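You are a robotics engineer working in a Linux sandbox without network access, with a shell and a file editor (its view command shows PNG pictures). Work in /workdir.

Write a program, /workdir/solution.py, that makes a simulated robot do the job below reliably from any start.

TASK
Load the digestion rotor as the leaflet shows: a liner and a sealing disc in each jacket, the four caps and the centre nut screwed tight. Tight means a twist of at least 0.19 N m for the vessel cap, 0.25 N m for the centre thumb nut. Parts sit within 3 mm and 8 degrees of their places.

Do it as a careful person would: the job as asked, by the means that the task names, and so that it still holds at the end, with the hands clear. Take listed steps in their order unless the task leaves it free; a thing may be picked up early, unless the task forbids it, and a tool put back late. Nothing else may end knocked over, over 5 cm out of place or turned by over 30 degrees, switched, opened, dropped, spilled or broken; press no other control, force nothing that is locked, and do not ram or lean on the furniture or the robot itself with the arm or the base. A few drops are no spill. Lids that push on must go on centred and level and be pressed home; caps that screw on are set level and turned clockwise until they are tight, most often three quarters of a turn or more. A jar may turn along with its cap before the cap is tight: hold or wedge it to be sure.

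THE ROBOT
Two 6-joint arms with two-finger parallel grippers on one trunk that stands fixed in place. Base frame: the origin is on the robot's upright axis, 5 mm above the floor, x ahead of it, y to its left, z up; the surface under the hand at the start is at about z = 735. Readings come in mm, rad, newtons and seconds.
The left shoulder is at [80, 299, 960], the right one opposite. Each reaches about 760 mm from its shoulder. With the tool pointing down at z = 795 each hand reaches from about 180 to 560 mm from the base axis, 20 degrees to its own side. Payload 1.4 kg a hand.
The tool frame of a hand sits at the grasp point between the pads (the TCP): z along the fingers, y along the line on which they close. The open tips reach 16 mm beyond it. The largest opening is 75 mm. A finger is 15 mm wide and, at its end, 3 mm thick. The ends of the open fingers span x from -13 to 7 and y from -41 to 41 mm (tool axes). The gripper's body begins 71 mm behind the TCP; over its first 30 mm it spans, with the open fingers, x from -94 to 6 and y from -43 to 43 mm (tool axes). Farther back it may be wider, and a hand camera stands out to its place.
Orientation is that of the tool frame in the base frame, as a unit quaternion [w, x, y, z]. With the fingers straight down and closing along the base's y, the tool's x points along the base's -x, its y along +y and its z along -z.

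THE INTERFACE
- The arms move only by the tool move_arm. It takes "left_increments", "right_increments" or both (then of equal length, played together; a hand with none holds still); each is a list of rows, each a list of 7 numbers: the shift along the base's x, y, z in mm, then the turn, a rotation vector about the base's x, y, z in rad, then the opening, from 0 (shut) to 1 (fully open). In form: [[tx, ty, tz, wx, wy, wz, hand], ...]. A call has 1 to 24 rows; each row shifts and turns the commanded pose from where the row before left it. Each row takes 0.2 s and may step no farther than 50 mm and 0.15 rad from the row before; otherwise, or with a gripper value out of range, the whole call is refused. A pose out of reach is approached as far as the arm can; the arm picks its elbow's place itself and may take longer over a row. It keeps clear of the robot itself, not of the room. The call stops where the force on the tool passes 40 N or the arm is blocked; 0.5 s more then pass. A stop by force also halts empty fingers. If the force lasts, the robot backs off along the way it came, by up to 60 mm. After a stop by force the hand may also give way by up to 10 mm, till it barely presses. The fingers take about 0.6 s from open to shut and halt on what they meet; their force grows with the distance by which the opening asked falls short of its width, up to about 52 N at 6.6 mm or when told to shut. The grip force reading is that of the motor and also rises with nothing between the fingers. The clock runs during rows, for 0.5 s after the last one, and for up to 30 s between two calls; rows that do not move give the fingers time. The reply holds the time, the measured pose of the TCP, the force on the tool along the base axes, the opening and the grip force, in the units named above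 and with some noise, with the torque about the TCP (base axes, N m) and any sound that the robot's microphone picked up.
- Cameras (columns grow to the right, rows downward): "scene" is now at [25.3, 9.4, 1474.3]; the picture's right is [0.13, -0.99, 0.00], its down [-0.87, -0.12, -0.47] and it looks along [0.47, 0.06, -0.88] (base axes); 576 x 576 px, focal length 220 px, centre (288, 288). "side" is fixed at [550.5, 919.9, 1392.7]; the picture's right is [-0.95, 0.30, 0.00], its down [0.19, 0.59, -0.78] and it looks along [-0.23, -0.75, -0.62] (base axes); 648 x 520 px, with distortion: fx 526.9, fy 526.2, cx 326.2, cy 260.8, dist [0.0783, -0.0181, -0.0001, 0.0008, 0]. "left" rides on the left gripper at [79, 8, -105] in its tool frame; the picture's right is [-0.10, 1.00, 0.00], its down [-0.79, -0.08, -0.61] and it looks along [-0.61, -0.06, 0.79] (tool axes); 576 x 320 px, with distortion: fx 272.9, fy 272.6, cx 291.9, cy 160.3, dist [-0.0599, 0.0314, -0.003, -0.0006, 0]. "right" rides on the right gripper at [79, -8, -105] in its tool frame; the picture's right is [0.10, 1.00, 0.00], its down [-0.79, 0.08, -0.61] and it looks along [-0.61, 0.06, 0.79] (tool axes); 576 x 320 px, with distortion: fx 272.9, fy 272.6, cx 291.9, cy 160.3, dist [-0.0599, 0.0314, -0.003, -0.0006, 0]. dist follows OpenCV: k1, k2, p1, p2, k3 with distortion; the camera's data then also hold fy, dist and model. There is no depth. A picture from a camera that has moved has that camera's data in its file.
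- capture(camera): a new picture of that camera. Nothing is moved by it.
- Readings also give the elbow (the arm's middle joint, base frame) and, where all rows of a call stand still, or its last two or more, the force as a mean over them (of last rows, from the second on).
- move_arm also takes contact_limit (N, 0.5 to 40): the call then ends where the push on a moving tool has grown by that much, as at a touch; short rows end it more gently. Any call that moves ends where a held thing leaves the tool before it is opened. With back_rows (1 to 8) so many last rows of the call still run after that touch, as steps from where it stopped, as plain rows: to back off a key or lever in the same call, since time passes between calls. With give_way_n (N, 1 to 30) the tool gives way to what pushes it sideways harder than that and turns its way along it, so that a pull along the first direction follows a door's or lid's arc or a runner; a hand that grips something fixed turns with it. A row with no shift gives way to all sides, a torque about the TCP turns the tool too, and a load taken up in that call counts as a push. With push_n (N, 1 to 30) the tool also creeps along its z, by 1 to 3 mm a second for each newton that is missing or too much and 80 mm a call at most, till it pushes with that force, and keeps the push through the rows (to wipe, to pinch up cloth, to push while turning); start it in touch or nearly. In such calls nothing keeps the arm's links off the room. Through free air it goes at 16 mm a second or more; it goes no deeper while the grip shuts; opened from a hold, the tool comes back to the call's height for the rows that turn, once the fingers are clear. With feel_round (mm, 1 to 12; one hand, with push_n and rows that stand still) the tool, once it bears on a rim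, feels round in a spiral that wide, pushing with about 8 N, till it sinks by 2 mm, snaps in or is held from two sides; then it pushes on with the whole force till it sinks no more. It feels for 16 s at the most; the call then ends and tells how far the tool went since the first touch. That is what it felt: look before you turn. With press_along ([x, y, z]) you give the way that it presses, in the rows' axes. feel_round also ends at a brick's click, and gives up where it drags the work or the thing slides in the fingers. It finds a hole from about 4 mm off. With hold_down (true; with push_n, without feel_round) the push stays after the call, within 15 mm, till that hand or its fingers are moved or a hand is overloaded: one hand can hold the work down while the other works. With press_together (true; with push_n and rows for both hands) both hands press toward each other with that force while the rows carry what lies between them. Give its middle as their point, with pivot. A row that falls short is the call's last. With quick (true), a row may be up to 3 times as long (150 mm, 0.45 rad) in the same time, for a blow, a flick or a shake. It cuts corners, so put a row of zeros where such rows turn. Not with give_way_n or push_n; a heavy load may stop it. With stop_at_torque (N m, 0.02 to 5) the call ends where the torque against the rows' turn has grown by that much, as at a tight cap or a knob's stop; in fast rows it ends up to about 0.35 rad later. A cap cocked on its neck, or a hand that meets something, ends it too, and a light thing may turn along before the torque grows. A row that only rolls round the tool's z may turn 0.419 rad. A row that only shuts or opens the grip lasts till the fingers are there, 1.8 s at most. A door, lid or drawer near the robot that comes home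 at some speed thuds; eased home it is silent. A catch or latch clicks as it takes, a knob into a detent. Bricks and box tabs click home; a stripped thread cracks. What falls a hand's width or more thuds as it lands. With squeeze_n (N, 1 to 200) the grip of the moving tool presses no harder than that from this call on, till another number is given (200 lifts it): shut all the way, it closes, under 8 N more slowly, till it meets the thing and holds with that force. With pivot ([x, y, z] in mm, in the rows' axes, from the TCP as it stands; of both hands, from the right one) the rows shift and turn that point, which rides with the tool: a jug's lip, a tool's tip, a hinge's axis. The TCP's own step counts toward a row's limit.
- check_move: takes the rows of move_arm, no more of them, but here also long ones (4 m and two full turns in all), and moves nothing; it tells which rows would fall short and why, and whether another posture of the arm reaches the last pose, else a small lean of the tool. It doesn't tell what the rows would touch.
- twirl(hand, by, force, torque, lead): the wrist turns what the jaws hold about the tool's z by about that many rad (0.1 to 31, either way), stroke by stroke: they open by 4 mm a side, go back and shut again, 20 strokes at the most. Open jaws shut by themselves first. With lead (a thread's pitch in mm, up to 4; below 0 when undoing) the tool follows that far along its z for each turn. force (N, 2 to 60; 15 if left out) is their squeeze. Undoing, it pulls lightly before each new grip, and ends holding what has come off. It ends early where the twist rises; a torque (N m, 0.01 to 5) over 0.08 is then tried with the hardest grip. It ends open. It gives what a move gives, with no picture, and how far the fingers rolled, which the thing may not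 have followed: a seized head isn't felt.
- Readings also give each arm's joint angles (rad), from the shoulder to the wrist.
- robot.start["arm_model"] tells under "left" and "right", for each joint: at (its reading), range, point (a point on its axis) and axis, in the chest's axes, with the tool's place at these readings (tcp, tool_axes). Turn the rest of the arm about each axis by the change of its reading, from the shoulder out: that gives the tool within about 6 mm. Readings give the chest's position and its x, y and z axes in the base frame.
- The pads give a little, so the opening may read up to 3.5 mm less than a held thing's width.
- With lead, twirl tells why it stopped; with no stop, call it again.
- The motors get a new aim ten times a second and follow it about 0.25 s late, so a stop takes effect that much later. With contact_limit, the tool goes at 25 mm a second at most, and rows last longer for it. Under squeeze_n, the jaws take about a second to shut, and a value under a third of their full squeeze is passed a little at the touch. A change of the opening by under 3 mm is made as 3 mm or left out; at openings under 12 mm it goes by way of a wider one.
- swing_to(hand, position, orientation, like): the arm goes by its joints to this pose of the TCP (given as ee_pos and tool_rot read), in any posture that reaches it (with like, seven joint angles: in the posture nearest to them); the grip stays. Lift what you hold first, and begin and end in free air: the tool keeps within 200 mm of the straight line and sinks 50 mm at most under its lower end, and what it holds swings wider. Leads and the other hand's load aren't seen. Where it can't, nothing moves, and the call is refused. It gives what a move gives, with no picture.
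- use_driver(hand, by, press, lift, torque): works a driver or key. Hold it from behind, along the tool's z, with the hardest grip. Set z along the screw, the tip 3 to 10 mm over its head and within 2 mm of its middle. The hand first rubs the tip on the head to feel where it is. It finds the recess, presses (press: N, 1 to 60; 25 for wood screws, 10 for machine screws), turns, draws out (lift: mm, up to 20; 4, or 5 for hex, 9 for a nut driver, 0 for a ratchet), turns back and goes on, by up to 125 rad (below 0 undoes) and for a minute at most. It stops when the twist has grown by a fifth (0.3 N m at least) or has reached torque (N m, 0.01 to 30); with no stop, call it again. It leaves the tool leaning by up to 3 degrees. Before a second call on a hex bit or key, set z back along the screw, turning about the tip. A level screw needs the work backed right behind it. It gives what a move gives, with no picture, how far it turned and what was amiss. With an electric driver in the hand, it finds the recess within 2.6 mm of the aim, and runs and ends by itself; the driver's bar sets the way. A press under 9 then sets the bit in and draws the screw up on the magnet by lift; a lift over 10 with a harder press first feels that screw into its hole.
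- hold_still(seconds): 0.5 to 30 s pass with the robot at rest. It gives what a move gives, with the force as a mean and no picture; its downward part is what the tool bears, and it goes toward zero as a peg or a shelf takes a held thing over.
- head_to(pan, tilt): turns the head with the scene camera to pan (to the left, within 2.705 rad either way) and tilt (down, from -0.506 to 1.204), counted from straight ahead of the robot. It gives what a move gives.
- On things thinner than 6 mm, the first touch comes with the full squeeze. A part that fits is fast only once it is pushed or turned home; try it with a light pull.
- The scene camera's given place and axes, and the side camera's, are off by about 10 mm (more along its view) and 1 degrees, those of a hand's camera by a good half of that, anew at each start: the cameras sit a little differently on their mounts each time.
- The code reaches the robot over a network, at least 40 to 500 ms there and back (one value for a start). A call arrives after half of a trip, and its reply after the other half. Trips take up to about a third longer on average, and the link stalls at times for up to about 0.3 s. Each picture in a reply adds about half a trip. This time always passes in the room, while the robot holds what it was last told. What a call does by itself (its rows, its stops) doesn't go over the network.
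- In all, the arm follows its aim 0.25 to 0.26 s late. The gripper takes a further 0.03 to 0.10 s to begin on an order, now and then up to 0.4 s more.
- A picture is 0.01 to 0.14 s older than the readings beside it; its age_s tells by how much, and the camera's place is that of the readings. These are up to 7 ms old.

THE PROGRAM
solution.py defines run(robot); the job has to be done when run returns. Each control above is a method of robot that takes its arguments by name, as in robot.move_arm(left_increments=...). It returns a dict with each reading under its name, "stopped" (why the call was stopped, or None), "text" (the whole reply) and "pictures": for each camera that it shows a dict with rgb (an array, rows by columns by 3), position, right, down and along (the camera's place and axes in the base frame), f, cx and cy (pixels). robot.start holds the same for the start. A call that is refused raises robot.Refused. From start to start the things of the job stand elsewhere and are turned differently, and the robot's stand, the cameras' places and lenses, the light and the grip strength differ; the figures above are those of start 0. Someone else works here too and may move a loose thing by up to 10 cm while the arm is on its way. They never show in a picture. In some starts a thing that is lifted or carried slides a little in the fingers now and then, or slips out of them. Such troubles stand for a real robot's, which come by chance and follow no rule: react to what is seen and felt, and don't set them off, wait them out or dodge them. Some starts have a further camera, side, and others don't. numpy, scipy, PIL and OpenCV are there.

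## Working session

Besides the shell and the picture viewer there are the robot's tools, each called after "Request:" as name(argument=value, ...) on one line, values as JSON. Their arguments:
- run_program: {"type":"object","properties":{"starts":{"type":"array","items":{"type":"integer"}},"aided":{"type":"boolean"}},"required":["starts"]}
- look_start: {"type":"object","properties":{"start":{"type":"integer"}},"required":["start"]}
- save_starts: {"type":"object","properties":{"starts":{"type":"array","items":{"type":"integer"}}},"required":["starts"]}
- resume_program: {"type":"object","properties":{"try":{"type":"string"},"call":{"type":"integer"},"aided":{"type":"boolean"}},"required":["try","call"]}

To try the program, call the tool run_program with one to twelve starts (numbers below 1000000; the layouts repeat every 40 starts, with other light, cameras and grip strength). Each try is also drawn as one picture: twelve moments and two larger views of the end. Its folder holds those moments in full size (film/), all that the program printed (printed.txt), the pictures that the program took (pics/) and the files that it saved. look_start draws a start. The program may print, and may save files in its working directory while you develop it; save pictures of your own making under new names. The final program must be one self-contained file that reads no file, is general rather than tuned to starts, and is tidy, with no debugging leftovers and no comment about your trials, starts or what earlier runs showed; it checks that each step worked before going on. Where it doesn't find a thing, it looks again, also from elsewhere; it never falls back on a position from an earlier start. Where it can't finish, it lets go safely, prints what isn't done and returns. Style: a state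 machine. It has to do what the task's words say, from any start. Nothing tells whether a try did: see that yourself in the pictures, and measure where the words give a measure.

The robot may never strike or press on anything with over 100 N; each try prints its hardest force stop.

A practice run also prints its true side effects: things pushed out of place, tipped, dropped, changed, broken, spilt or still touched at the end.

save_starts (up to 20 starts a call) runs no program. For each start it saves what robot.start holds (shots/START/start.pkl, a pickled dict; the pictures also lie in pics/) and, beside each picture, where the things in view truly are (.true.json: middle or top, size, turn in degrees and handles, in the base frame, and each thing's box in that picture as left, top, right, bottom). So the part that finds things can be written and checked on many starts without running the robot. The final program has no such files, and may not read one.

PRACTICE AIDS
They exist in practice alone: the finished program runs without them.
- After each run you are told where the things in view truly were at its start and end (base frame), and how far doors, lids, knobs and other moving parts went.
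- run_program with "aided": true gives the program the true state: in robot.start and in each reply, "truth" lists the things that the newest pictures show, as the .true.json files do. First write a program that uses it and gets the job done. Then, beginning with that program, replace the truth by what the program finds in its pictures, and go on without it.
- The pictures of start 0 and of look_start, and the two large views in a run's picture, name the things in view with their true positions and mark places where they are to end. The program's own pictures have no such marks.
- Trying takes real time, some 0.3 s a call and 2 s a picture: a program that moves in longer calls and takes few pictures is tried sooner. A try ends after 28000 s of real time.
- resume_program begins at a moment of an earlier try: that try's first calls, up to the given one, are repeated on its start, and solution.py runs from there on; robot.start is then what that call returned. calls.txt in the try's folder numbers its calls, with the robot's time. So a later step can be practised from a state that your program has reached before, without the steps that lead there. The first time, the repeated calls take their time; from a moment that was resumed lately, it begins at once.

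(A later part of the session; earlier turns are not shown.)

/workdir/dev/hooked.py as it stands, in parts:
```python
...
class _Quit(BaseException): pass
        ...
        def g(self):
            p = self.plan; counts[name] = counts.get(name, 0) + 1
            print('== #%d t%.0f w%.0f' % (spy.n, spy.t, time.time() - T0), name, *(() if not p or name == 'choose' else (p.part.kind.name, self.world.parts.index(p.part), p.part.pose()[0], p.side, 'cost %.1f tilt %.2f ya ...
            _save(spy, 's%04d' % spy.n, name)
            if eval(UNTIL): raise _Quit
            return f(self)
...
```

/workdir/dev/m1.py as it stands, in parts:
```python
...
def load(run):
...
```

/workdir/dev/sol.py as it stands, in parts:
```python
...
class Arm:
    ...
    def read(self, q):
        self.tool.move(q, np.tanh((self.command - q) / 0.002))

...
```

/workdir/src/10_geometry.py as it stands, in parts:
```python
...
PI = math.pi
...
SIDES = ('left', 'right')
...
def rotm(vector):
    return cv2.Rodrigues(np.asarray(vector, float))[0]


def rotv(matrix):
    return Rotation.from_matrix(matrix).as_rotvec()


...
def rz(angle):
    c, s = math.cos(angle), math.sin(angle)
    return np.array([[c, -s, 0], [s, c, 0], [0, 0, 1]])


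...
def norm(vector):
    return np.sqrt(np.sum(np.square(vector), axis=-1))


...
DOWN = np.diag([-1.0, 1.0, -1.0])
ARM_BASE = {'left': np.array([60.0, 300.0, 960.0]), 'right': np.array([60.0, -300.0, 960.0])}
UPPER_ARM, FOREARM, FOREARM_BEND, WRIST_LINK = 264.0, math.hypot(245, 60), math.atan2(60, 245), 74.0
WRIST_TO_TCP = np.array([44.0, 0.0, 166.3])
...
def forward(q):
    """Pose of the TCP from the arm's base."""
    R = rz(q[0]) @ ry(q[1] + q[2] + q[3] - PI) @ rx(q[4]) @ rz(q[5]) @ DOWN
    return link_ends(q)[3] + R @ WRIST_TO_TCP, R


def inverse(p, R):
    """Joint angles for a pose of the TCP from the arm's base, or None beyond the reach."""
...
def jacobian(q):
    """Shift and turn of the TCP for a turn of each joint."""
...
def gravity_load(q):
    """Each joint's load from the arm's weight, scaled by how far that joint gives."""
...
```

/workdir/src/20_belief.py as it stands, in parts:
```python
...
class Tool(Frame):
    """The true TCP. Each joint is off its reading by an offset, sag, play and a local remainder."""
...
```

```bash
cd /workdir/dev && cat > g15.py <<'E'
from rp import *
np.set_printoptions(precision=1,suppress=True,linewidth=220)
run,side=sys.argv[1:3]
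A=pickle.load(open('/tmp/cal_%s.pkl'%run,'rb'))
D=[d for d in A if d['side']==side and d['sup']>0.65 and d['cnt']>60]
e=D[-1]['est']; P=np.median([d['est'][3][0] for d in A],0); print('rotor',P,e[3][0])
last=None
for d in sorted(D,key=lambda d:d['q'][2]):
    if last is not None and norm(d['q']-last)<0.15: continue
    last=q=d['q']; rR=e[3][1]
    cp,cR=P+rR@d['pose'][0],rR@d['pose'][1]
    R=cR@e[2][1].T; p=cp-R@e[2][0]-ARM_BASE[side]
    p0,R0=forward(q); qt=inverse(p,R)
    I=lambda v:np.rint(v).astype(int)
    print('%4d'%d['n'],np.array2string(q,precision=2,floatmode='fixed',sign=' '),'swing',I((p-p0)@rz(q[0])),I(1e3*rotv(R@R0.T)@rz(q[0])),'tool',I((p-p0)@R0),I(1e3*rotv(R0.T@R)),'dq',None if qt is None else I(1e3*(qt-q)))
E
python g15.py 047_start233 right; python g15.py 047_start244 right
```

```text
rotor [526.9 -39.2 749.3] [535.2 -42.5 749.3]
 106 [ 0.46  1.17  0.41  1.23 -0.28 -0.82] swing [-22   4  -8] [-15  96 -20] tool [ 19 -14   0] [ 84  50 -12] dq [ 14  23 -25 107 -23 -30]
 353 [ 0.25  1.26  0.55  0.71  0.51  0.65] swing [-20  -5 -14] [-19  83 -40] tool [22 11 -2] [-6 73 59] dq [  1 -52 124  -2 -39 -27]
 121 [ 0.44  1.11  0.56  1.10 -0.28 -0.83] swing [-20  -2  -9] [-16 100 -31] tool [ 14 -17   2] [93 50 -6] dq [   4   65 -111  154  -26  -29]
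 606 [ 0.46  1.09  0.61  0.89  0.41  0.62] swing [-15  -3 -11] [-23  79  -8] tool [17  7  0] [-23  74  27] dq [  1  26 -38  92 -25   3]
 131 [ 0.45  1.08  0.63  1.07 -0.28 -0.83] swing [-18  -4  -8] [-19  91 -32] tool [ 10 -17   2] [89 42 -3] dq [  0  53 -89 135 -28 -26]
 600 [ 0.46  1.07  0.63  0.88  0.41  0.62] swing [-14  -4 -11] [-24  79 -11] tool [17  6  0] [-21  75  28] dq [  1  32 -50  98 -27   3]
 251 [ 0.38  0.89  0.68  1.05  0.28  0.48] swing [-15  -6  -9] [-22  78 -31] tool [18  3 -1] [-1 78 37] dq [ -2  13 -13  73 -33 -16]
 564 [ 0.47  1.01  0.73  0.82  0.40  0.60] swing [-11  -7 -11] [-43  89 -13] tool [17  3  0] [-14  96  23] dq [   1   79 -147  161  -44   10]
  53 [ 0.95  0.92  0.74  1.10  0.02 -0.05] swing [ -1 -23  -9] [-27  87 -47] tool [  4 -23   8] [46 84 36] dq [ -33  259 -477  305  -31   -4]
 256 [ 0.38  0.90  0.74  0.99  0.26  0.48] swing [-14  -7  -9] [-22  77 -32] tool [18  1 -1] [-1 78 36] dq [ -5  21 -27  79 -32 -15]
 549 [ 0.54  0.93  0.79  0.76  0.02 -0.03] swing [-12 -13 -12] [-27  64 -13] tool [ 16 -13   2] [31 63 -5] dq [-14  14  -6  56 -22  17]
 561 [ 0.53  0.90  0.87  0.70  0.09  0.09] swing [ -8 -13 -13] [-24  67 -21] tool [ 16 -12   4] [26 69  7] dq [-14  43 -56  80 -24   9]
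 487 [ 0.26  0.96  0.92  1.36  0.92  1.78] swing [-6 -6 -2] [-23  74 -31] tool [ 4  6 -3] [-23  16  79] dq [ -6  25 -46  60 -20 -45]
 448 [ 0.39  0.84  0.95  0.83  0.28  0.46] swing [-10 -11  -8] [-33  72 -39] tool [16 -5 -1] [15 79 37] dq [ -8  34 -53  88 -44 -12]
 493 [ 0.26  0.94  0.96  1.33  0.92  1.78] swing [-5 -6 -2] [-22  75 -39] tool [ 4  6 -3] [-16  15  84] dq [ -6  18 -32  43 -18 -57]
 271 [ 0.38  0.84  0.99  0.77  0.28  0.47] swing [-10 -12 -10] [-24  75 -48] tool [18 -5  0] [11 78 49] dq [-12  33 -45  82 -39 -20]
 196 [ 0.48  0.57  1.21  0.89  0.10  0.15] swing [-10  -8  -7] [-31  66 -40] tool [13 -6  1] [36 70 28] dq [ -4  22 -24  66 -44 -19]
 359 [ 0.31  0.71  1.27  0.47  0.41  0.48] swing [ -8 -15 -12] [-30  73 -54] tool [19 -7 -2] [24 78 50] dq [-14  23 -29  74 -49 -14]
 200 [ 0.48  0.58  1.28  0.82  0.10  0.15] swing [-9 -8 -6] [-31  68 -39] tool [12 -6  1] [35 72 28] dq [ -4  29 -37  75 -43 -19]
 476 [ 0.49  0.60  1.32  0.77  0.04  0.01] swing [-10 -10  -6] [-27  65 -47] tool [ 12 -10   1] [44 64 33] dq [-10  24 -30  70 -40 -23]
 281 [ 0.49  0.60  1.35  0.73  0.09  0.15] swing [-9 -9 -7] [-28  66 -43] tool [13 -8  1] [35 70 31] dq [ -7  26 -32  71 -41 -20]
 361 [ 0.34  0.67  1.36  0.44  0.39  0.45] swing [ -8 -14 -12] [-30  74 -53] tool [18 -7 -1] [25 78 49] dq [-12  26 -32  74 -49 -16]
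 300 [ 0.48  0.59  1.36  0.71  0.10  0.15] swing [-9 -9 -8] [-28  66 -43] tool [13 -7  2] [35 69 31] dq [ -6  27 -28  66 -41 -21]
 388 [ 0.35  0.69  1.38  0.38  0.39  0.44] swing [ -7 -14 -10] [-29  70 -53] tool [17 -8 -2] [27 75 46] dq [-13  22 -31  74 -48 -14]
 206 [ 0.48  0.59  1.41  0.65  0.12  0.15] swing [-10 -10  -8] [-27  64 -45] tool [14 -9  1] [36 66 34] dq [-10  22 -20  60 -40 -20]
 423 [ 0.35  0.68  1.41  0.36  0.39  0.44] swing [ -7 -15 -11] [-28  71 -51] tool [18 -9 -2] [25 76 46] dq [-15  24 -34  77 -45 -11]
 289 [ 0.49  0.60  1.41  0.65  0.10  0.15] swing [ -9 -11  -7] [-28  65 -48] tool [ 13 -10   1] [37 68 36] dq [-11  25 -31  68 -41 -21]
 401 [ 0.35  0.67  1.41  0.36  0.39  0.44] swing [ -7 -15 -12] [-30  72 -51] tool [19 -8 -2] [25 78 45] dq [-15  25 -31  75 -46 -10]
 294 [ 0.48  0.60  1.42  0.65  0.10  0.15] swing [-9 -9 -7] [-27  65 -43] tool [12 -8  1] [34 68 32] dq [ -7  26 -32  69 -40 -21]
  65 [ 0.47  0.53  1.57  0.51  0.17  0.25] swing [-7 -9 -8] [-27  75 -44] tool [12 -7  2] [27 79 36] dq [ -7  37 -51  85 -41 -20]
 188 [ 0.83  0.41  1.76  0.49  0.01 -0.06] swing [ -3 -14  -8] [-34  77 -50] tool [  6 -14   6] [58 74 30] dq [-16  58 -70  90 -46 -16]
  99 [ 0.63  0.37  1.81  0.55  0.23  0.50] swing [ -5 -11  -6] [-28  77 -46] tool [11 -7  1] [ 7 81 48] dq [-13  46 -62  87 -39 -21]
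 190 [ 0.84  0.47  1.85  0.34  0.01 -0.06] swing [ -3 -15  -8] [-32  81 -51] tool [  5 -15   5] [57 77 31] dq [-19  58 -79 103 -44 -15]
 441 [ 0.90  0.49  1.88  0.37 -0.36 -0.84] swing [ -4 -14  -8] [-32  86 -48] tool [ -4 -13  10] [101  25  -1] dq [-19  65 -86 113 -41 -17]
 101 [ 0.64  0.44  1.90  0.39  0.23  0.50] swing [ -5 -11  -6] [-27  76 -47] tool [11 -7  1] [ 7 79 49] dq [-13  43 -60  88 -38 -22]
 245 [ 0.82  0.32  1.92  0.32  0.02 -0.05] swing [ -3 -14 -11] [-34  77 -52] tool [  8 -15   7] [61 73 26] dq [-16  56 -59  80 -48 -13]
 443 [ 0.91  0.57  1.94  0.23 -0.36 -0.85] swing [ -5 -15  -7] [-31  88 -44] tool [ -5 -14  10] [100  27  -4] dq [-22  60 -89 121 -38 -10]
 247 [ 0.83  0.40  2.00  0.16  0.02 -0.05] swing [ -3 -14  -9] [-28  81 -50] tool [  7 -15   6] [55 78 28] dq [-19  56 -74 100 -41 -12]
 484 [ 0.49  0.24  2.07 -0.13  0.05  0.01] swing [ -6  -8 -16] [-29  77 -53] tool [16 -8  4] [59 77 11] dq [  3  32 -29  75 -62 -11]
 524 [ 0.49  0.30  2.16 -0.29  0.05 -0.01] swing [ -4 -10 -14] [-36  92 -39] tool [ 14 -10   4] [54 92 -3] dq [ -1  37 -58 114 -52   6]
 438 [ 0.86  0.34  2.25 -0.23 -0.10 -0.16] swing [ -2 -13 -14] [-28  82 -56] tool [  9 -14   9] [72 73 12] dq [-14  56 -66  93 -50 -12]
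 465 [ 0.36  0.11  2.33  0.23  0.05  0.02] swing [-11   0  -7] [-20  59 -42] tool [13  0  1] [36 59 31] dq [ 16  19  -4  44 -43 -44]
 467 [ 0.36  0.23  2.40  0.04  0.04  0.02] swing [-7  1 -5] [-31  74 -49] tool [9 2 1] [48 74 32] dq [ 28  33 -42  83 -59 -57]
rotor [446.2  -5.7 742.9] [457.8  -0.2 743.1]
 635 [ 0.53  1.20  0.34  1.40 -0.01 -0.42] swing [-32 -16  -1] [-24 116  -3] tool [ 22 -27  -5] [69 96 -4] dq [-23 -77 158  34 -22  24]
 629 [ 0.53  1.11  0.51  1.32 -0.01 -0.42] swing [-29 -17   0] [-23 110   1] tool [ 19 -27  -5] [65 92 -6] dq [-25 -23  48  84 -20  29]
 573 [ 0.63  1.07  0.63  1.06  0.32  0.76] swing [-24 -15  -7] [-38 105   0] tool [28  7 -7] [-45 100  20] dq [-17  12 -19 120 -32  30]
 514 [ 0.66  0.96  0.68  1.02  0.13  0.23] swing [-24 -19  -8] [-24 104 -20] tool [ 29 -13  -6] [  7 106  20] dq [-29   4  -1 102 -20  19]
 584 [ 0.63  1.05  0.68  1.03  0.32  0.76] swing [-23 -16  -7] [-37 103   0] tool [27  6 -7] [-46  98  19] dq [-18  22 -38 129 -29  31]
 624 [ 0.51  0.95  0.70  1.34 -0.08 -1.16] swing [-23 -13  -1] [-25 113  13] tool [ -3 -26  -1] [112  23 -25] dq [-17  42 -78 146 -24  33]
 525 [ 0.63  1.01  0.71  1.02  0.32  0.75] swing [-22 -16  -8] [-38 103  -3] tool [27  5 -6] [-43  99  21] dq [-18  25 -42 128 -32  29]
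 499 [ 0.66  0.89  0.76  1.00  0.13  0.22] swing [-20 -19  -9] [-35 116  -8] tool [ 25 -13  -4] [  8 121   6] dq [ -25   59 -105  164  -26   31]
 516 [ 0.67  0.91  0.80  0.91  0.03 -0.02] swing [-20 -19 -12] [-35 118 -11] tool [ 22 -20   0] [ 38 118  -4] dq [-25  60 -97 155 -26  29]
 259 [ 0.58  0.80  0.83  1.22 -0.21 -0.96] swing [-20 -13  -6] [-28 113   3] tool [  1 -24   3] [103  41 -34] dq [-18  48 -76 134 -23  28]
 596 [ 0.68  0.90  0.85  0.89 -0.00 -0.09] swing [-19 -19 -10] [-29 115   1] tool [ 19 -21   0] [ 35 113 -15] dq [ -28   60 -101  156  -15   39]
 300 [ 0.66  0.88  0.87  0.88  0.14  0.22] swing [-19 -21 -10] [-37 107  -7] tool [ 25 -15  -4] [ 12 113   3] dq [-27  46 -76 142 -26  36]
 590 [ 0.67  0.93  0.91  0.80  0.02 -0.02] swing [-19 -20 -11] [-34 111  -7] tool [ 21 -20   0] [ 36 110  -7] dq [-26  48 -74 137 -24  32]
 263 [ 0.57  0.79  0.92  1.14 -0.21 -0.96] swing [-18 -14  -7] [-29 117   6] tool [  0 -23   5] [106  43 -39] dq [-18  63 -96 143 -24  32]
 303 [ 0.66  0.89  0.94  0.80  0.13  0.22] swing [-18 -21 -10] [-34 107  -3] tool [ 25 -16  -2] [  6 112   1] dq [-30  48 -76 140 -20  40]
 139 [ 0.55  0.86  0.97  1.07 -0.13 -0.92] swing [-18 -14  -4] [-29 113   5] tool [  1 -23   2] [104  46 -26] dq [-18  57 -95 147 -25  28]
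 271 [ 0.58  0.77  1.10  0.98 -0.22 -0.96] swing [-15 -17  -8] [-27 116   2] tool [ -3 -23   6] [106  43 -35] dq [ -25   66 -100  142  -21   34]
 606 [ 0.60  0.69  1.12  0.96 -0.26 -0.83] swing [-15 -18  -8] [-22 107   8] tool [ -1 -24   6] [ 85  54 -42] dq [-30  50 -72 117 -10  45]
 448 [ 0.46  0.76  1.27  1.25  0.82  1.86] swing [ -6 -16  -3] [-29  75   7] tool [11  9 -9] [-60  14  53] dq [ -26   63 -101  141  -36   38]
 433 [ 0.68  0.37  1.62  0.65  0.02 -0.04] swing [-14 -19 -10] [-42  98   4] tool [ 16 -20   2] [ 39  97 -21] dq [-30  38 -40 100 -25  49]
 283 [ 0.68  0.39  1.74  0.49  0.03 -0.04] swing [-14 -19 -11] [-38  97  -6] tool [ 16 -20   2] [ 40  96 -11] dq [-31  38 -39  98 -24  40]
  36 [ 0.67  0.34  1.89  0.33  0.07  0.06] swing [-11 -17 -12] [-44 108  -2] tool [ 16 -16   3] [ 32 112 -15] dq [-24  54 -66 122 -28  42]
 133 [ 0.70  0.27  1.95  0.62 -0.04 -0.44] swing [-13 -15  -5] [-33 105  11] tool [  6 -19   1] [ 70  83 -25] dq [-27  49 -56 109 -24  46]
 135 [ 0.70  0.34  2.04  0.46 -0.05 -0.44] swing [-12 -16  -5] [-32 104   9] tool [  5 -20   2] [ 69  81 -23] dq [-29  48 -56 109 -24  45]
 252 [ 0.89  0.18  2.07  0.48  0.04  0.01] swing [-15 -21  -9] [-43  98   0] tool [ 18 -21   1] [ 38  99 -13] dq [-41  38 -28  88 -27  54]
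 254 [ 0.90  0.27  2.16  0.31  0.04  0.00] swing [-14 -21  -8] [-40 102   0] tool [ 16 -21   1] [ 36 103 -11] dq [-43  44 -41 100 -24  55]
 445 [ 0.68  0.10  2.19 -0.05  0.02 -0.04] swing [ -8 -18 -20] [-40 109  -1] tool [ 20 -19   6] [ 29 108 -29] dq [-36  53 -44 100  -1  54]
 131 [ 0.74 -0.14  2.22  0.64  0.01 -0.10] swing [-13 -17  -7] [-39 104   0] tool [ 13 -18   1] [ 45 100 -15] dq [-40  50 -34  87 -24  52]
 484 [ 0.68  0.17  2.27 -0.20  0.03 -0.04] swing [ -6 -19 -19] [-43 125 -11] tool [ 18 -20   6] [ 40 124 -23] dq [-36  61 -76 141 -12  50]
 274 [ 0.34  0.20  2.32  0.13  0.06  0.03] swing [ -9 -12  -9] [-42  94   0] tool [ 13 -11   3] [ 34  96 -15] dq [-15  50 -52  97 -32  32]
 276 [ 0.32  0.34  2.37 -0.06  0.06  0.04] swing [ -8 -11  -9] [-42  95   4] tool [ 12 -11   3] [ 31  98 -18] dq [-15  49 -62 110 -30  35]
```

```bash
cd /workdir/dev && cat > g16.py <<'E'
from rp import *
from scipy.optimize import least_squares
np.set_printoptions(precision=1,suppress=True,linewidth=220)
def prep(D):
    e=D[-1]['est']
    for d in D:
        d['J']=J=jacobian(d['q']); p,R=d['f']=forward(d['q']); rp_,rR=e[3]; d['g']=gravity_load(d['q'])
        J=np.vstack([rR.T@(J[:3]+np.cross(J[3:].T,rp_-p-ARM_BASE[d['side']]).T),rR.T@J[3:]])
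        C=np.linalg.inv(d['info']+1e-6*np.eye(6))+J@np.diag(Tool.SIGMA[3]**2)@J.T+np.diag([.5,.5,.1,0,0,.004])**2
        d['W']=np.linalg.inv(np.linalg.cholesky(C))
def solve(D,mode,lam=60,L=300,k=1.0,wr=.05,verbose=False):
    e=D[-1]['est']
    names={'off':(6,[.012]*3+[wr]*3),'sag':(6,[1e-6,1.2e-3,1.5e-3,2.5e-3,3e-3,1e-6]),'play':(6,[1e-3]*6),'base':(6,[3,3,3,.006,.012,.003]),'mount':(6,[3,3,3,.012,.012,.012]),'rotor':(4,[20,20,20,.05])}
    for m in mode: names[m]=(3,[.05]*3)
    sig=np.concatenate([v[1] for v in names.values()]); sl={}; i=0
    for kk,v in names.items(): sl[kk]=slice(i,i+v[0]); i+=v[0]
    w=np.array([1,1,1,L,L,L])
    for d in D:
        J=d['J']*w[:,None]; d['P']=J.T@np.linalg.inv(J@J.T+lam**2*np.eye(6))*w
    def res(x,raw=False):
        x=x*sig; g=lambda k:x[sl[k]]
        out=[]; b=g('base'); Rb=rotm(b[3:]); m=g('mount'); mR=rotm(m[3:])@e[2][1]
        r=g('rotor'); rp_,rR=e[3][0]+r[:3],rz(r[3])@e[3][1]
        for d in D:
            q=d['q']
            qq=q+g('off')+(Tool.USUAL[1]+g('sag'))*d['g']+(Tool.USUAL[2]+g('play'))*d['play']
            if 'w' in mode: qq=qq+np.r_[0,0,0,g('w')]-k*d['P'][:,:3]@(d['J'][:3,3:]@g('w'))
            if 'j' in mode: qq=qq+d['P'][:,3:]@(d['J'][3:,3:]@g('j'))
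            if 'b' in mode: qq=qq+d['P'][:,3:]@g('b')
            if 's' in mode: qq=qq+d['P'][:,3:]@(rz(q[0])@g('s'))
            if 't' in mode: qq=qq+d['P'][:,3:]@(d['f'][1]@g('t'))
            p,R=forward(qq)
            p,R=ARM_BASE[d['side']]+b[:3]+Rb@p,Rb@R
            cp,cR=p+R@(e[2][0]+m[:3]),R@mR
            cp,cR=(cp-rp_)@rR,rR.T@cR
            dR=d['pose'][1]@cR.T; t=np.r_[d['pose'][0]-dR@cp,dR[2,1],dR[0,2],dR[1,0]]
            out.append(np.r_[(rR@(t[:3]+np.cross(t[3:],(p-rp_)@rR)))@rz(q[0]),1e3*(rR@t[3:])@rz(q[0])] if raw else d['W']@t)
        return np.array(out) if raw else np.r_[np.ravel(out),x/sig]
    s=least_squares(res,np.zeros(len(sig)),loss='soft_l1',f_scale=3,max_nfev=14)
    if verbose:
        print('   ',mode,'cost %.0f'%s.cost,*['%s %s'%(k,(s.x*sig)[sl[k]]*(1e3 if k!='base' else np.array([1,1,1,1e3,1e3,1e3]))) for k in ['off','sag','base']+list(mode)])
    if verbose>1:
        raw=res(s.x,True)
        for i in np.argsort([d['q'][2] for d in D]):
            d=D[i]; print('%4d'%d['n'],np.array2string(d['q'],precision=2,floatmode='fixed',sign=' '),'%.2f'%d['sup'],np.rint(raw[i]).astype(int))
    return s.cost
def data(run,side):
    A=pickle.load(open('/tmp/cal_%s.pkl'%run,'rb'))
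    D=[]
    for d in A:
        if d['side']==side and d['sup']>0.65 and d['cnt']>60 and all(norm(d['q']-o['q'])>0.12 for o in D): D.append(d)
    prep(D); return D
RUNS='045_start222 047_start233 047_start234 047_start235 047_start241 047_start242 047_start244 047_start57'.split()
if __name__=='__main__':
  for run in RUNS:
    for side in SIDES:
        D=data(run,side)
        print(run,side,len(D),'elbow %.2f'%min(d['q'][2] for d in D),'now %.0f'%solve(D,''),*['%s %.0f'%(m,solve(D,m,wr=.012)) for m in 'wjbst'],flush=True)
E
time OMP_NUM_THREADS=1 python g16.py
```

```text
045_start222 left 18 elbow 0.65 now 26 w 27 j 27 b 36 s 35 t 30
045_start222 right 30 elbow 0.81 now 137 w 154 j 153 b 153 s 154 t 134
047_start233 left 18 elbow 0.70 now 26 w 33 j 33 b 32 s 33 t 32
047_start233 right 33 elbow 0.41 now 433 w 434 j 430 b 419 s 439 t 423
047_start234 left 19 elbow 0.63 now 22 w 28 j 28 b 33 s 32 t 28
047_start234 right 35 elbow 0.59 now 77 w 81 j 80 b 87 s 86 t 83
047_start235 left 8 elbow 0.55 now 5 w 5 j 5 b 6 s 6 t 5
047_start235 right 39 elbow 0.63 now 316 w 336 j 333 b 324 s 334 t 313
047_start241 left 11 elbow 0.84 now 12 w 13 j 13 b 13 s 13 t 14
047_start241 right 33 elbow 0.69 now 82 w 93 j 92 b 100 s 100 t 90
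047_start242 left 24 elbow 0.62 now 40 w 28 j 28 b 37 s 32 t 33
047_start242 right 27 elbow 0.72 now 71 w 73 j 74 b 79 s 79 t 74
047_start244 left 25 elbow 0.61 now 90 w 100 j 99 b 101 s 101 t 96
047_start244 right 26 elbow 0.34 now 245 w 248 j 248 b 251 s 248 t 255
047_start57 left 41 elbow 0.96 now 67 w 79 j 80 b 82 s 82 t 81
047_start57 right 12 elbow 0.84 now 25 w 25 j 25 b 27 s 26 t 26
real	0m36.594s
user	0m36.545s
sys	0m0.032s
```

```bash
cd /workdir/dev && OMP_NUM_THREADS=1 python -c "
from g16 import *
for run in ('047_start244','047_start233'):
  D=data(run,'right')
  solve(D,'',verbose=1); solve(D,'w',wr=.012,verbose=2)
  for L in (100,300,1000):
    print(L,[round(solve(D,'w',wr=.012,lam=lam,L=L)) for lam in (5,10,20,30,50,100)])
"
```

```text
     cost 245 off [ -3.   21.8 -56.2 150.4 -17.6  20.4] sag [-0.  -0.6 -0.9  0.2 -1.6  0. ] base [  0.5  -0.   -0.2  -1.  -16.9  -0.2]
    w cost 248 off [ -3.4  -0.5 -35.9 118.6 -11.6  -1.1] sag [ 0.  -0.2 -0.  -0.3  0.3  0. ] base [  0.5  -0.   -0.2   1.2 -18.3  -0.2] w [35.7 -5.2 25.7]
 635 [ 0.53  1.20  0.34  1.40 -0.01 -0.42] 0.74 [-7  1  4  4 12 -6]
 629 [ 0.53  1.11  0.51  1.32 -0.01 -0.42] 0.73 [-6  0  1  6 11 -2]
 553 [ 0.63  1.06  0.64  1.06  0.32  0.76] 0.74 [-4  3  0 -4  7 -5]
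 624 [ 0.51  0.95  0.70  1.34 -0.08 -1.16] 0.71 [-3 -2  1  1 11  2]
 519 [ 0.64  1.00  0.73  1.01  0.32  0.75] 0.70 [-3  2  0  3  7 -3]
 499 [ 0.66  0.89  0.76  1.00  0.13  0.22] 0.83 [ 1  1  0  3 13 -3]
 516 [ 0.67  0.91  0.80  0.91  0.03 -0.02] 0.84 [ 1  1  0  2  8 -7]
 259 [ 0.58  0.80  0.83  1.22 -0.21 -0.96] 0.90 [ 1  0  0  1  3 -6]
 300 [ 0.66  0.88  0.87  0.88  0.14  0.22] 0.84 [ 1  0 -1  0  4 -1]
 590 [ 0.67  0.93  0.91  0.80  0.02 -0.02] 0.72 [ 0  1 -1  3 -1 -4]
 265 [ 0.58  0.79  0.93  1.14 -0.22 -0.96] 0.86 [ 2 -1  0  1  2 -1]
 139 [ 0.55  0.86  0.97  1.07 -0.13 -0.92] 0.73 [ 0 -1 -1  0  6 -5]
 271 [ 0.58  0.77  1.10  0.98 -0.22 -0.96] 0.87 [ 2  0 -1  2 -1 -1]
 606 [ 0.60  0.69  1.12  0.96 -0.26 -0.83] 0.76 [ 3 -1 -2  9 -6  6]
 448 [ 0.46  0.76  1.27  1.25  0.82  1.86] 0.84 [ 3 -1  0 -3 -9  7]
 280 [ 0.67  0.38  1.69  0.56  0.04 -0.03] 0.93 [  2   0  -1  -2 -12  -2]
  36 [ 0.67  0.34  1.89  0.33  0.07  0.06] 0.90 [ 2 -1 -1 -5  0 -2]
 133 [ 0.70  0.27  1.95  0.62 -0.04 -0.44] 0.93 [ 2 -1  0  0 -5  3]
 135 [ 0.70  0.34  2.04  0.46 -0.05 -0.44] 0.91 [ 1 -1  0  1 -6  0]
 252 [ 0.89  0.18  2.07  0.48  0.04  0.01] 0.93 [  1  -2  -1  -3 -12   3]
 254 [ 0.90  0.27  2.16  0.31  0.04  0.00] 0.92 [ 0 -2  0  0 -8  1]
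 445 [ 0.68  0.10  2.19 -0.05  0.02 -0.04] 0.82 [-1 -2 -2  3 -8  9]
 131 [ 0.74 -0.14  2.22  0.64  0.01 -0.10] 0.95 [ 3 -1  1 -2 -5  2]
 484 [ 0.68  0.17  2.27 -0.20  0.03 -0.04] 0.77 [-1 -1  0 -2  8  4]
 274 [ 0.34  0.20  2.32  0.13  0.06  0.03] 0.89 [ -2   2   0 -10 -11   2]
 276 [ 0.32  0.34  2.37 -0.06  0.06  0.04] 0.95 [-3  1  2 -9 -9  3]
100 [252, 265, 270, 271, 271, 271]
300 [241, 241, 245, 246, 247, 250]
1000 [240, 236, 230, 225, 218, 224]
     cost 433 off [ -3.    8.8 -26.2 108.9 -13.7  10. ] sag [-0.   0.5 -0.7 -2.4  1.6  0. ] base [  0.3  -0.   -0.2  -1.9 -23.8  -0.2]
    w cost 434 off [ -2.4  -2.1 -13.7  85.7 -25.2  27.2] sag [ 0.   0.6 -0.1 -2.8  2.1  0. ] base [  0.3   0.   -0.2  -3.  -26.7  -0.2] w [ 23.3  12.8 -41.9]
 106 [ 0.46  1.17  0.41  1.23 -0.28 -0.82] 0.87 [-6  9 -1 14 11  8]
 116 [ 0.44  1.14  0.49  1.14 -0.28 -0.83] 0.77 [-4 10 -1 12 15 10]
 353 [ 0.25  1.26  0.55  0.71  0.51  0.65] 0.71 [-11  10  -4   1  15  10]
 131 [ 0.45  1.08  0.63  1.07 -0.28 -0.83] 0.80 [-2  5 -3  9 10  6]
 600 [ 0.46  1.07  0.63  0.88  0.41  0.62] 0.66 [-5  6  0  3  8 28]
 251 [ 0.38  0.89  0.68  1.05  0.28  0.48] 0.90 [-2  2  0  3  8  7]
 564 [ 0.47  1.01  0.73  0.82  0.40  0.60] 0.74 [ -3   6   0 -15  18  31]
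  53 [ 0.95  0.92  0.74  1.10  0.02 -0.05] 0.94 [ 7 -5  0 10  2 -7]
 259 [ 0.37  0.88  0.77  0.97  0.26  0.48] 0.85 [-1  1  0  2  4  6]
 549 [ 0.54  0.93  0.79  0.76  0.02 -0.03] 0.72 [ -1   2   1   2 -15  33]
 561 [ 0.53  0.90  0.87  0.70  0.09  0.09] 0.74 [  2  -3   0   6 -11  15]
 487 [ 0.26  0.96  0.92  1.36  0.92  1.78] 0.70 [-1  0  3  2 -3  5]
 271 [ 0.38  0.84  0.99  0.77  0.28  0.47] 0.85 [ 1 -1  0  0 -1 -6]
 196 [ 0.48  0.57  1.21  0.89  0.10  0.15] 0.88 [  1  -1   1  -3 -12  -3]
 359 [ 0.31  0.71  1.27  0.47  0.41  0.48] 0.87 [ 0 -2  0 -9 -1 -4]
 471 [ 0.49  0.57  1.29  0.80  0.04  0.02] 0.86 [ 2 -1  0 -2 -8 -5]
 364 [ 0.34  0.68  1.40  0.38  0.39  0.45] 0.78 [-1 -2 -1 -7 -2 -4]
 206 [ 0.48  0.59  1.41  0.65  0.12  0.15] 0.89 [  0  -1   0   1 -14  -3]
  65 [ 0.47  0.53  1.57  0.51  0.17  0.25] 0.90 [ 1  0 -1  0  2 -3]
  73 [ 0.47  0.53  1.64  0.40  0.16  0.25] 0.90 [ 1 -1 -1 -1  0 -7]
 188 [ 0.83  0.41  1.76  0.49  0.01 -0.06] 0.90 [ 2 -1  0  1 -3 -8]
  99 [ 0.63  0.37  1.81  0.55  0.23  0.50] 0.86 [ 1 -2  1  2  3 -7]
 190 [ 0.84  0.47  1.85  0.34  0.01 -0.06] 0.90 [ 2 -1  1  2  1 -8]
 441 [ 0.90  0.49  1.88  0.37 -0.36 -0.84] 0.90 [ 3 -3  0  3 -2 -8]
 101 [ 0.64  0.44  1.90  0.39  0.23  0.50] 0.84 [-1  1  1  3  1 -6]
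 245 [ 0.82  0.32  1.92  0.32  0.02 -0.05] 0.91 [ 1 -1 -1  0 -2 -8]
 443 [ 0.91  0.57  1.94  0.23 -0.36 -0.85] 0.93 [ 2 -4  1  4  0 -7]
 247 [ 0.83  0.40  2.00  0.16  0.02 -0.05] 0.87 [ 1  0  1  6  2 -6]
 484 [ 0.49  0.24  2.07 -0.13  0.05  0.01] 0.86 [ -1  -3  -1  -5   3 -12]
 524 [ 0.49  0.30  2.16 -0.29  0.05 -0.01] 0.72 [  0  -3   1 -11  18   2]
 434 [ 0.86  0.38  2.28 -0.28 -0.10 -0.16] 0.86 [  0   0   1   4   4 -12]
 465 [ 0.36  0.11  2.33  0.23  0.05  0.02] 0.88 [-2  1 -2  5 -9 -8]
 467 [ 0.36  0.23  2.40  0.04  0.04  0.02] 0.90 [  0   3   1  -6   6 -13]
100 [450, 448, 447, 446, 445, 440]
300 [451, 449, 444, 439, 434, 434]
1000 [450, 449, 442, 435, 424, 423]
```

```bash
cd /workdir/dev && python - <<'E'
s=open('g16.py').read()
s=s.replace("for m in mode: names[m]=(3,[.05]*3)","for m in mode: names[m]=(3,[.05 if m.islower() else 20]*3)")
s=s.replace("            p,R=forward(qq)\n","""            if 'B' in mode: qq=qq+d['P'][:,:3]@g('B')
            if 'S' in mode: qq=qq+d['P'][:,:3]@(rz(q[0])@g('S'))
            if 'T' in mode: qq=qq+d['P'][:,:3]@(d['f'][1]@g('T'))
            p,R=forward(qq)
            if 'E' in mode: p=p+rz(q[0])@g('E')*max(0,1.1-q[2])
            if 'F' in mode: p=p+R@g('F')
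            if 'X' in mode: p=p+g('X')*(p[0]-400)/300+g('Y')*(abs(p[1])-250)/300+g('Z')*(p[2]+80)/300
""")
open('g16.py','w').write(s)
E
OMP_NUM_THREADS=1 python -c "
from g16 import *
for run in ('047_start244','047_start233','047_start235'):
  D=data(run,'right'); print(run)
  for m in ('','B','S','T','E','wF','XYZ'): solve(D,m,verbose=1,L=1000)
"
```

```text
047_start244
     cost 245 off [ -3.   21.8 -56.2 150.4 -17.6  20.4] sag [-0.  -0.6 -0.9  0.2 -1.6  0. ] base [  0.5  -0.   -0.2  -1.  -16.9  -0.2]
    B cost 140 off [ -3.6  -9.9 -12.  131.6 -21.9  22.1] sag [ 0.  -0.6 -0.3 -1.5 -2.1 -0. ] base [ 0.2 -0.3  0.6 -0.3 -8.6 -0.2] B [ 23852.2  23991.3 -37350. ]
    S cost 180 off [ -2.2 -14.8   4.6 119.2 -22.7  17.9] sag [ 0.  -0.2 -0.4 -0.2 -2.4 -0. ] base [  0.4   0.   -0.4   2.2 -14.1  -0.1] S [16252.8 -4251.6 14102.1]
    T cost 188 off [ -2.8   1.7 -21.2 133.6 -19.2  22.4] sag [-0.  -0.8 -0.9 -1.6 -2.3  0. ] base [ 0.6  0.1 -0.2 -4.3 -8.7 -0.2] T [-15245.1   1801.4  -2666.1]
    E cost 67 off [ -2.9  -9.4  -8.1 113.  -19.5  23.8] sag [ 0.   0.4 -0.2 -0.2  1.   0. ] base [  0.6   0.1  -0.1  -1.4 -10.1  -0.2] E [-23106.9   2749.7   5802.6]
    wF cost 196 off [ -3.5  -2.1 -27.2 101.5  -9.1 -13.9] sag [ 0.  -0.3  0.2  0.   2.4  0. ] base [  0.5  -0.   -0.1   2.  -20.2  -0.2] w [43.5 -6.  39.1] F [ 5648.7   372.  10290.3]
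    XYZ cost 187 off [ -2.4  10.6 -76.1 155.4 -14.3  18.5] sag [ 0.   0.4 -0.1  0.9 -1.2 -0. ] base [  0.4  -0.   -0.2  -7.5 -10.9  -0.2] X [-6084.8  3037.6  6355.9] Y [ 4898.  -4401.1  4140.2] Z [15976.3  3443.2 -8034.7]
047_start233
     cost 433 off [ -3.    8.8 -26.2 108.9 -13.7  10. ] sag [-0.   0.5 -0.7 -2.4  1.6  0. ] base [  0.3  -0.   -0.2  -1.9 -23.8  -0.2]
    B cost 331 off [  0.5 -12.1   2.1  98.5  -8.6   3.3] sag [ 0.   0.7 -0.1 -3.4  1.4 -0. ] base [  0.    0.2   0.1  -5.6 -27.3   0. ] B [ 26856.7  -7057.1 -18896. ]
    S cost 352 off [  0.7   2.3  13.2  74.6 -10.6  -4.4] sag [-0.   0.1 -0.1 -3.1  1.  -0. ] base [  0.2   0.3  -0.4  -3.3 -22.    0. ] S [  6807.4 -16703.2  20143. ]
    T cost 387 off [ -2.8  15.   -8.2  95.5 -18.1   2.1] sag [-0.   0.1 -1.2 -3.1  0.7  0. ] base [  0.4   0.   -0.2  -0.6 -26.   -0.2] T [-8793.  -7223.8  2751.2]
    E cost 206 off [ -4.9 -10.2  13.1  79.9 -10.1  22.3] sag [ 0.   0.9 -0.1 -2.8  2.6 -0. ] base [  0.5  -0.   -0.1  -0.1 -21.   -0.3] E [-17762.   18862.6   -187.5]
    wF cost 400 off [ -2.3   1.9 -10.8  80.1 -25.3 114.8] sag [ 0.   0.5 -0.4 -3.   3.1  0. ] base [  0.3   0.   -0.2  -1.4 -29.1  -0.1] w [  25.3   12.3 -117.6] F [ 2361.   -217.9 -1011.8]
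    XYZ cost 316 off [ -3.3  18.7 -10.4  85.3  -8.3  10.9] sag [ 0.   0.4 -1.  -3.   3.3  0. ] base [  0.3  -0.    0.   -3.6 -20.9  -0.2] X [-12042.7   4734.3   2298.5] Y [ 156.    90.4 2512.7] Z [ 8769.5 -8518.5  -915.3]
047_start235
     cost 316 off [ -2.1  25.3 -60.8 174.7   3.8 -37.9] sag [ 0.   0.3  1.4 -2.6  8.5 -0. ] base [  0.4  -0.2  -0.3  -5.2 -31.   -0.1]
    B cost 166 off [ -3.1  11.6 -17.8 152.9   2.8 -39.3] sag [-0.  -0.1  0.2 -3.1  5.1  0. ] base [  0.   -0.5   0.2  -5.1 -25.4  -0.2] B [ 24399.7  16326.5 -16823.5]
    S cost 235 off [ -2.2  11.6 -19.  150.8   3.4 -39.1] sag [-0.  -0.   0.2 -3.   6.9 -0. ] base [  0.5  -0.2  -0.8  -7.9 -22.9  -0.2] S [ 5098.7  -125.2 35647.4]
    T cost 228 off [ -2.2  15.7 -26.2 158.6   5.5 -33.7] sag [ 0.  -0.3 -0.2 -3.7  6.2 -0. ] base [  0.5  -0.2  -0.2  -9.7 -21.2  -0.2] T [-18083.5   4135.7  -3810. ]
    E cost 167 off [ -2.2   4.5 -19.1 140.4   1.9 -41.1] sag [ 0.   0.7  1.3 -1.9  5.1  0. ] base [  0.5  -0.2  -0.1  -8.3 -25.1  -0.2] E [-28759.3   -314.1   1869.1]
    wF cost 293 off [ -2.4   9.3 -42.7 146.9   6.2 -72.6] sag [-0.   0.5  1.5 -1.4 14.1 -0. ] base [  0.4  -0.2  -0.2  -4.9 -33.3  -0.2] w [27.8  0.6 35.7] F [ 2264.5 -1291.3  5975.3]
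    XYZ cost 186 off [  7.3  16.4 -42.5 168.2   2.4 -36. ] sag [ 0.   0.4 -1.1 -2.6  6.   0. ] base [  0.3  -0.3  -0.3  -7.9 -21.   -0.2] X [-8493.2  -235.1  1355.9] Y [-4451.5 -7742.5  -195.4] Z [ 8068.7  2611.7 -6834.7]
```

```bash
cd /workdir/dev && cat > g17.py <<'E'
from g16 import *
def RX(a): c,s,o,z=np.cos(a),np.sin(a),1+0*a,0*a; return np.array([[o,z,z],[z,c,-s],[z,s,c]]).transpose(2,0,1)
def RY(a): c,s,o,z=np.cos(a),np.sin(a),1+0*a,0*a; return np.array([[c,z,s],[z,o,z],[-s,z,c]]).transpose(2,0,1)
def RZ(a): c,s,o,z=np.cos(a),np.sin(a),1+0*a,0*a; return np.array([[c,-s,z],[s,c,z],[z,z,o]]).transpose(2,0,1)
def fk(Q):
    q=Q.T; A=RZ(q[0]); r,h=20+0*q[0],0*q[0]; pts=[]
    for l,a in ((0,q[1]),(UPPER_ARM,q[1]),(FOREARM,q[1]+q[2]-FOREARM_BEND),(WRIST_LINK,q[1]+q[2]+q[3])):
        r,h=r+l*np.sin(a),h+l*np.cos(a); pts.append(A[:,:,0]*r[:,None]+A[:,:,2]*h[:,None])
    B=A@RY(q[1]+q[2]+q[3]-PI); C=B@RX(q[4]); R=C@RZ(q[5])@DOWN; p=pts[3]+R@WRIST_TO_TCP
    ax=np.stack([A[:,:,2],A[:,:,1],A[:,:,1],A[:,:,1],B[:,:,0],C[:,:,2]],1); at=np.stack([0*p,pts[0],pts[1],pts[2],pts[3],pts[3]],1)
    return p,R,np.concatenate([np.cross(ax,p[:,None]-at),ax],2).transpose(0,2,1)
mv=lambda M,v:(M@v[...,None])[...,0]
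def solve2(D,mode,lam=30,L=300,wr=.05,verbose=False,implicit=True,nj=6):
    e=D[-1]['est']; Q=np.array([d['q'] for d in D]); G=np.array([d['g'] for d in D]); PL=np.array([d['play'] for d in D]); W=np.array([d['W'] for d in D])
    OP=np.array([d['pose'][0] for d in D]); OR=np.array([d['pose'][1] for d in D])
    names={'off':(6,[.012]*3+[wr]*3),'sag':(6,[1e-6,1.2e-3,1.5e-3,2.5e-3,3e-3,1e-6]),'play':(6,[1e-3]*6),'base':(6,[3,3,3,.006,.012,.003]),'mount':(6,[3,3,3,.012,.012,.012]),'rotor':(4,[20,20,20,.05])}
    for m in mode: names[m]=(3,[.05 if m.islower() else 20]*3)
    sig=np.concatenate([v[1] for v in names.values()]); sl={}; i=0
    for kk,v in names.items(): sl[kk]=slice(i,i+v[0]); i+=v[0]
    w=np.array([1,1,1,L,L,L])
    def res(x,raw=False):
        x=x*sig; g=lambda k:x[sl[k]]
        b=g('base'); Rb=rotm(b[3:]); m=g('mount'); mR=rotm(m[3:])@e[2][1]
        r=g('rotor'); rp_,rR=e[3][0]+r[:3],rz(r[3])@e[3][1]
        Q1=Q+g('off')+(Tool.USUAL[1]+g('sag'))*G+(Tool.USUAL[2]+g('play'))*PL; T=Q1
        for it in range(14 if implicit and mode else 1):
            p,R,J=fk(T); tw=np.zeros((len(Q),6))
            if 'B' in mode: tw[:,:3]+=g('B')
            if 'S' in mode: tw[:,:3]+=RZ(T[:,0])@g('S')
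            if 'T' in mode: tw[:,:3]+=R@g('T')
            if 'b' in mode: tw[:,3:]+=g('b')
            if 's' in mode: tw[:,3:]+=RZ(T[:,0])@g('s')
            if 't' in mode: tw[:,3:]+=R@g('t')
            if 'j' in mode: tw[:,3:]+=J[:,3:,3:]@g('j')
            Jw=J*w[:,None]; Jw[:,:,nj:]=0
            new=Q1+mv(Jw.transpose(0,2,1),np.linalg.solve(Jw@Jw.transpose(0,2,1)+lam**2*np.eye(6),(tw*w)[...,None])[...,0])
            T=T+(new-T)*(0.35 if implicit and mode else 1)
        p,R,_=fk(T)
        if 'E' in mode: p=p+RZ(Q[:,0])@g('E')*np.maximum(0,1.1-Q[:,2:3])
        p,R=ARM_BASE[D[0]['side']]+b[:3]+p@Rb.T,Rb@R
        cp,cR=(p+R@(e[2][0]+m[:3])-rp_)@rR,rR.T@R@mR
        dR=OR@cR.transpose(0,2,1); t=np.c_[OP-mv(dR,cp),dR[:,2,1],dR[:,0,2],dR[:,1,0]]
        if raw:
            A=RZ(-Q[:,0]); return np.c_[mv(A@rR,t[:,:3]+np.cross(t[:,3:],(p-rp_)@rR)),1e3*mv(A@rR,t[:,3:])],T
        r=mv(W,t).ravel(); r=np.sign(r)*np.sqrt(18*(np.sqrt(1+r*r/9)-1))
        return np.r_[r,x/sig]
    s=least_squares(res,np.zeros(len(sig)),max_nfev=20,diff_step=None)
    if verbose:
        print('   ',mode,'cost %.0f'%s.cost,*['%s %s'%(k,(s.x*sig)[sl[k]]*np.where(sig[sl[k]]<1,1e3,1)) for k in ['off','sag','base','rotor']+list(mode)])
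    if verbose>1:
        raw,T=res(s.x,True)
        for i in np.argsort(Q[:,2]):
            d=D[i]; print('%4d'%d['n'],np.array2string(d['q'],precision=2,floatmode='fixed',sign=' '),'%.2f'%T[i,2],np.rint(raw[i]).astype(int))
    return s.cost
E
time OMP_NUM_THREADS=1 python -c "
from g17 import *
for run in ('047_start244','047_start233','047_start235'):
  D=data(run,'right'); print(run)
  for m in ('','E','B','S','T','t','j'): solve2(D,m,verbose=1)
  for L in (100,300,1000): print(L,[round(solve2(D,'B',lam=lam,L=L)) for lam in (10,20,30,50,100)])
"
```

```text
047_start244
     cost 249 off [ -3.1  18.2 -49.9 150.4 -17.2  20.3] sag [-0.  -0.4 -1.7  0.3 -1.5 -0. ] base [  0.5  -0.   -0.2  -1.4 -16.7  -0.2] rotor [-23.9   0.4   7.8  10.2]
    E cost 68 off [ -3.1  -9.3  -8.  112.9 -19.5  23.8] sag [-0.   0.4 -0.2 -0.2  1.  -0. ] base [  0.6   0.1  -0.1  -1.4 -10.1  -0.2] rotor [-28.3  -3.8   5.9  11. ] E [-23.1   2.8   5.8]
    B cost 201 off [  1.5  -8.1 -27.4 150.3 -23.6  18.3] sag [ 0.   0.1 -1.5 -1.4 -3.4  0. ] base [ -0.    0.3   0.3   2.  -12.4   0.1] rotor [  1.3 -13.5 -14.6   9.4] B [ 29.8 -14.2 -29.7]
    S cost 210 off [ -2.2  -5.1 -30.7 141.7 -20.2  17.7] sag [ 0.   0.1 -0.2 -0.6 -3.   0. ] base [  0.6   0.1  -0.8  -1.8 -11.9  -0.1] rotor [-25.1  -6.4  36.2   7.6] S [-0.5 -5.4 29.6]
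    T cost 220 off [ -3.1   2.  -37.  148.4 -19.1  20. ] sag [ 0.  -0.1 -0.9 -1.2 -3.   0. ] base [  0.6   0.   -0.3  -1.6 -13.9  -0.2] rotor [-26.3  -1.8  11.3   9.3] T [-8.9  0.5 -7. ]
    t cost 222 off [ -3.1   2.1 -37.5 146.2 -18.6  10.3] sag [-0.  -0.2 -1.1 -0.8 -4.   0. ] base [  0.6   0.   -0.2  -2.  -13.6  -0.2] rotor [-26.2  -1.3   9.6   9.9] t [  7.4  39.6 -11.8]
    j cost 226 off [ -3.4   0.1 -40.2 125.8 -15.7   1.4] sag [ 0.   0.  -0.2 -0.4 -0.1 -0. ] base [  0.5  -0.   -0.2   1.9 -20.1  -0.2] rotor [-23.1   1.6   8.7   9.8] j [30.5 -1.5 21.4]
100 [228, 239, 244, 246, 245]
300 [212, 203, 201, 205, 218]
1000 [203, 176, 159, 148, 175]
047_start233
     cost 434 off [ -3.    8.  -24.9 108.6 -13.7  10.2] sag [ 0.   0.6 -0.9 -2.3  1.6  0. ] base [  0.3  -0.   -0.2  -2.  -23.6  -0.2] rotor [-15.3   0.6  10.8  28.9]
    E cost 206 off [ -5.1 -10.1  12.9  79.8 -10.1  22.2] sag [ 0.   0.9 -0.1 -2.8  2.6  0. ] base [  0.5  -0.   -0.1  -0.2 -20.8  -0.3] rotor [-23.1   2.1   5.2  45.2] E [-17.7  18.9  -0.2]
    B cost 380 off [  3.4  -4.7 -14.4 107.9 -14.    4.5] sag [ 0.   0.6 -0.3 -3.4  0.6 -0. ] base [ -0.1   0.6  -0.   -3.3 -21.7   0.2] rotor [  3.4 -26.7   1.1  28.9] B [ 22.8 -30.6 -12. ]
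    S cost 363 off [  0.1  15.5 -11.7  88.2  -9.7  -1.2] sag [ 0.  -0.  -0.6 -2.9  0.8  0. ] base [  0.3   0.3  -0.7  -4.3 -16.8   0. ] rotor [-13.7 -13.   29.   17.7] S [ -4.4 -14.3  26.9]
    T cost 409 off [ -2.9   2.6 -14.3 104.5 -16.4   1.8] sag [ 0.   0.6 -0.7 -2.9  0.1 -0. ] base [  0.4   0.   -0.3  -2.5 -24.4  -0.2] rotor [-17.   -0.8  11.5  29.4] T [-8.8 -5.5 -1.4]
    t cost 407 off [ -3.    3.2 -12.9 101.6 -17.1  49.6] sag [ 0.   0.6 -0.8 -3.1 -1.7 -0. ] base [  0.4   0.   -0.2  -2.1 -25.4  -0.2] rotor [-17.1  -0.9  10.8  29.7] t [-13.2  35.6  47.2]
    j cost 420 off [ -2.4  -1.1 -16.6  93.2 -26.   90.7] sag [ 0.   0.7 -0.6 -2.5  2.4  0. ] base [  0.3   0.   -0.2  -2.8 -27.1  -0.2] rotor [-13.4  -1.1  11.   26.8] j [ 16.9  13.1 -91.4]
100 [411, 417, 416, 412, 401]
300 [399, 388, 380, 375, 370]
1000 [393, 373, 349, 334, 342]
047_start235
     cost 322 off [ -2.1  21.4 -54.7 174.4   3.4 -37.8] sag [ 0.   0.4  0.7 -2.7  7.3  0. ] base [  0.4  -0.2  -0.3  -5.7 -30.1  -0.1] rotor [-16.6   9.6  13.    1.2]
    E cost 168 off [ -2.3   4.1 -18.6 140.1   1.8 -41. ] sag [ 0.   0.7  1.2 -1.9  4.8  0. ] base [  0.5  -0.2  -0.1  -8.4 -24.8  -0.2] rotor [-22.3   9.    6.    1.3] E [-28.9  -0.3   1.9]
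    B cost 258 off [ -5.  -14.9 -17.9 178.5   7.5 -36.5] sag [-0.   1.1 -1.  -2.8  7.4  0. ] base [  0.   -0.8   0.7  -9.3 -29.5  -0.3] rotor [ -0.5  35.4 -31.7   1.9] B [ 17.5  30.1 -53.9]
    S cost 253 off [ -2.4  30.1 -49.  160.9   4.9 -37.4] sag [-0.  -0.3  0.9 -3.8  6.2 -0. ] base [  0.6  -0.2  -1.2  -9.9 -19.2  -0.2] rotor [-25.2   8.3  51.4   1.8] S [-10.7   1.   43.9]
    T cost 288 off [ -2.1  10.9 -42.4 172.7   1.9 -41.7] sag [-0.   0.5  0.7 -4.   5.1  0. ] base [  0.4  -0.2  -0.3  -6.1 -26.5  -0.1] rotor [-18.9   8.4  14.7   1. ] T [-12.2  -2.6 -11.8]
    t cost 296 off [ -2.2  12.2 -44.2 170.    2.3 -14.9] sag [-0.   0.5  0.6 -3.4  4.3  0. ] base [  0.4  -0.2  -0.3  -6.2 -26.7  -0.2] rotor [-18.3   8.8  13.5   1.7] t [ 5.9 48.6 24.7]
    j cost 322 off [ -2.   19.1 -53.8 172.2  -0.5 -36.1] sag [ 0.   0.4  0.8 -2.6  7.6 -0. ] base [  0.4  -0.2  -0.3  -5.9 -30.4  -0.1] rotor [-16.3   9.2  13.    0.7] j [ 3.4  4.5 -2.9]
100 [278, 294, 297, 295, 286]
300 [321, 269, 258, 233, 232]
1000 [292, 266, 233, 179, 176]
real	1m10.297s
user	1m10.246s
sys	0m0.040s
```

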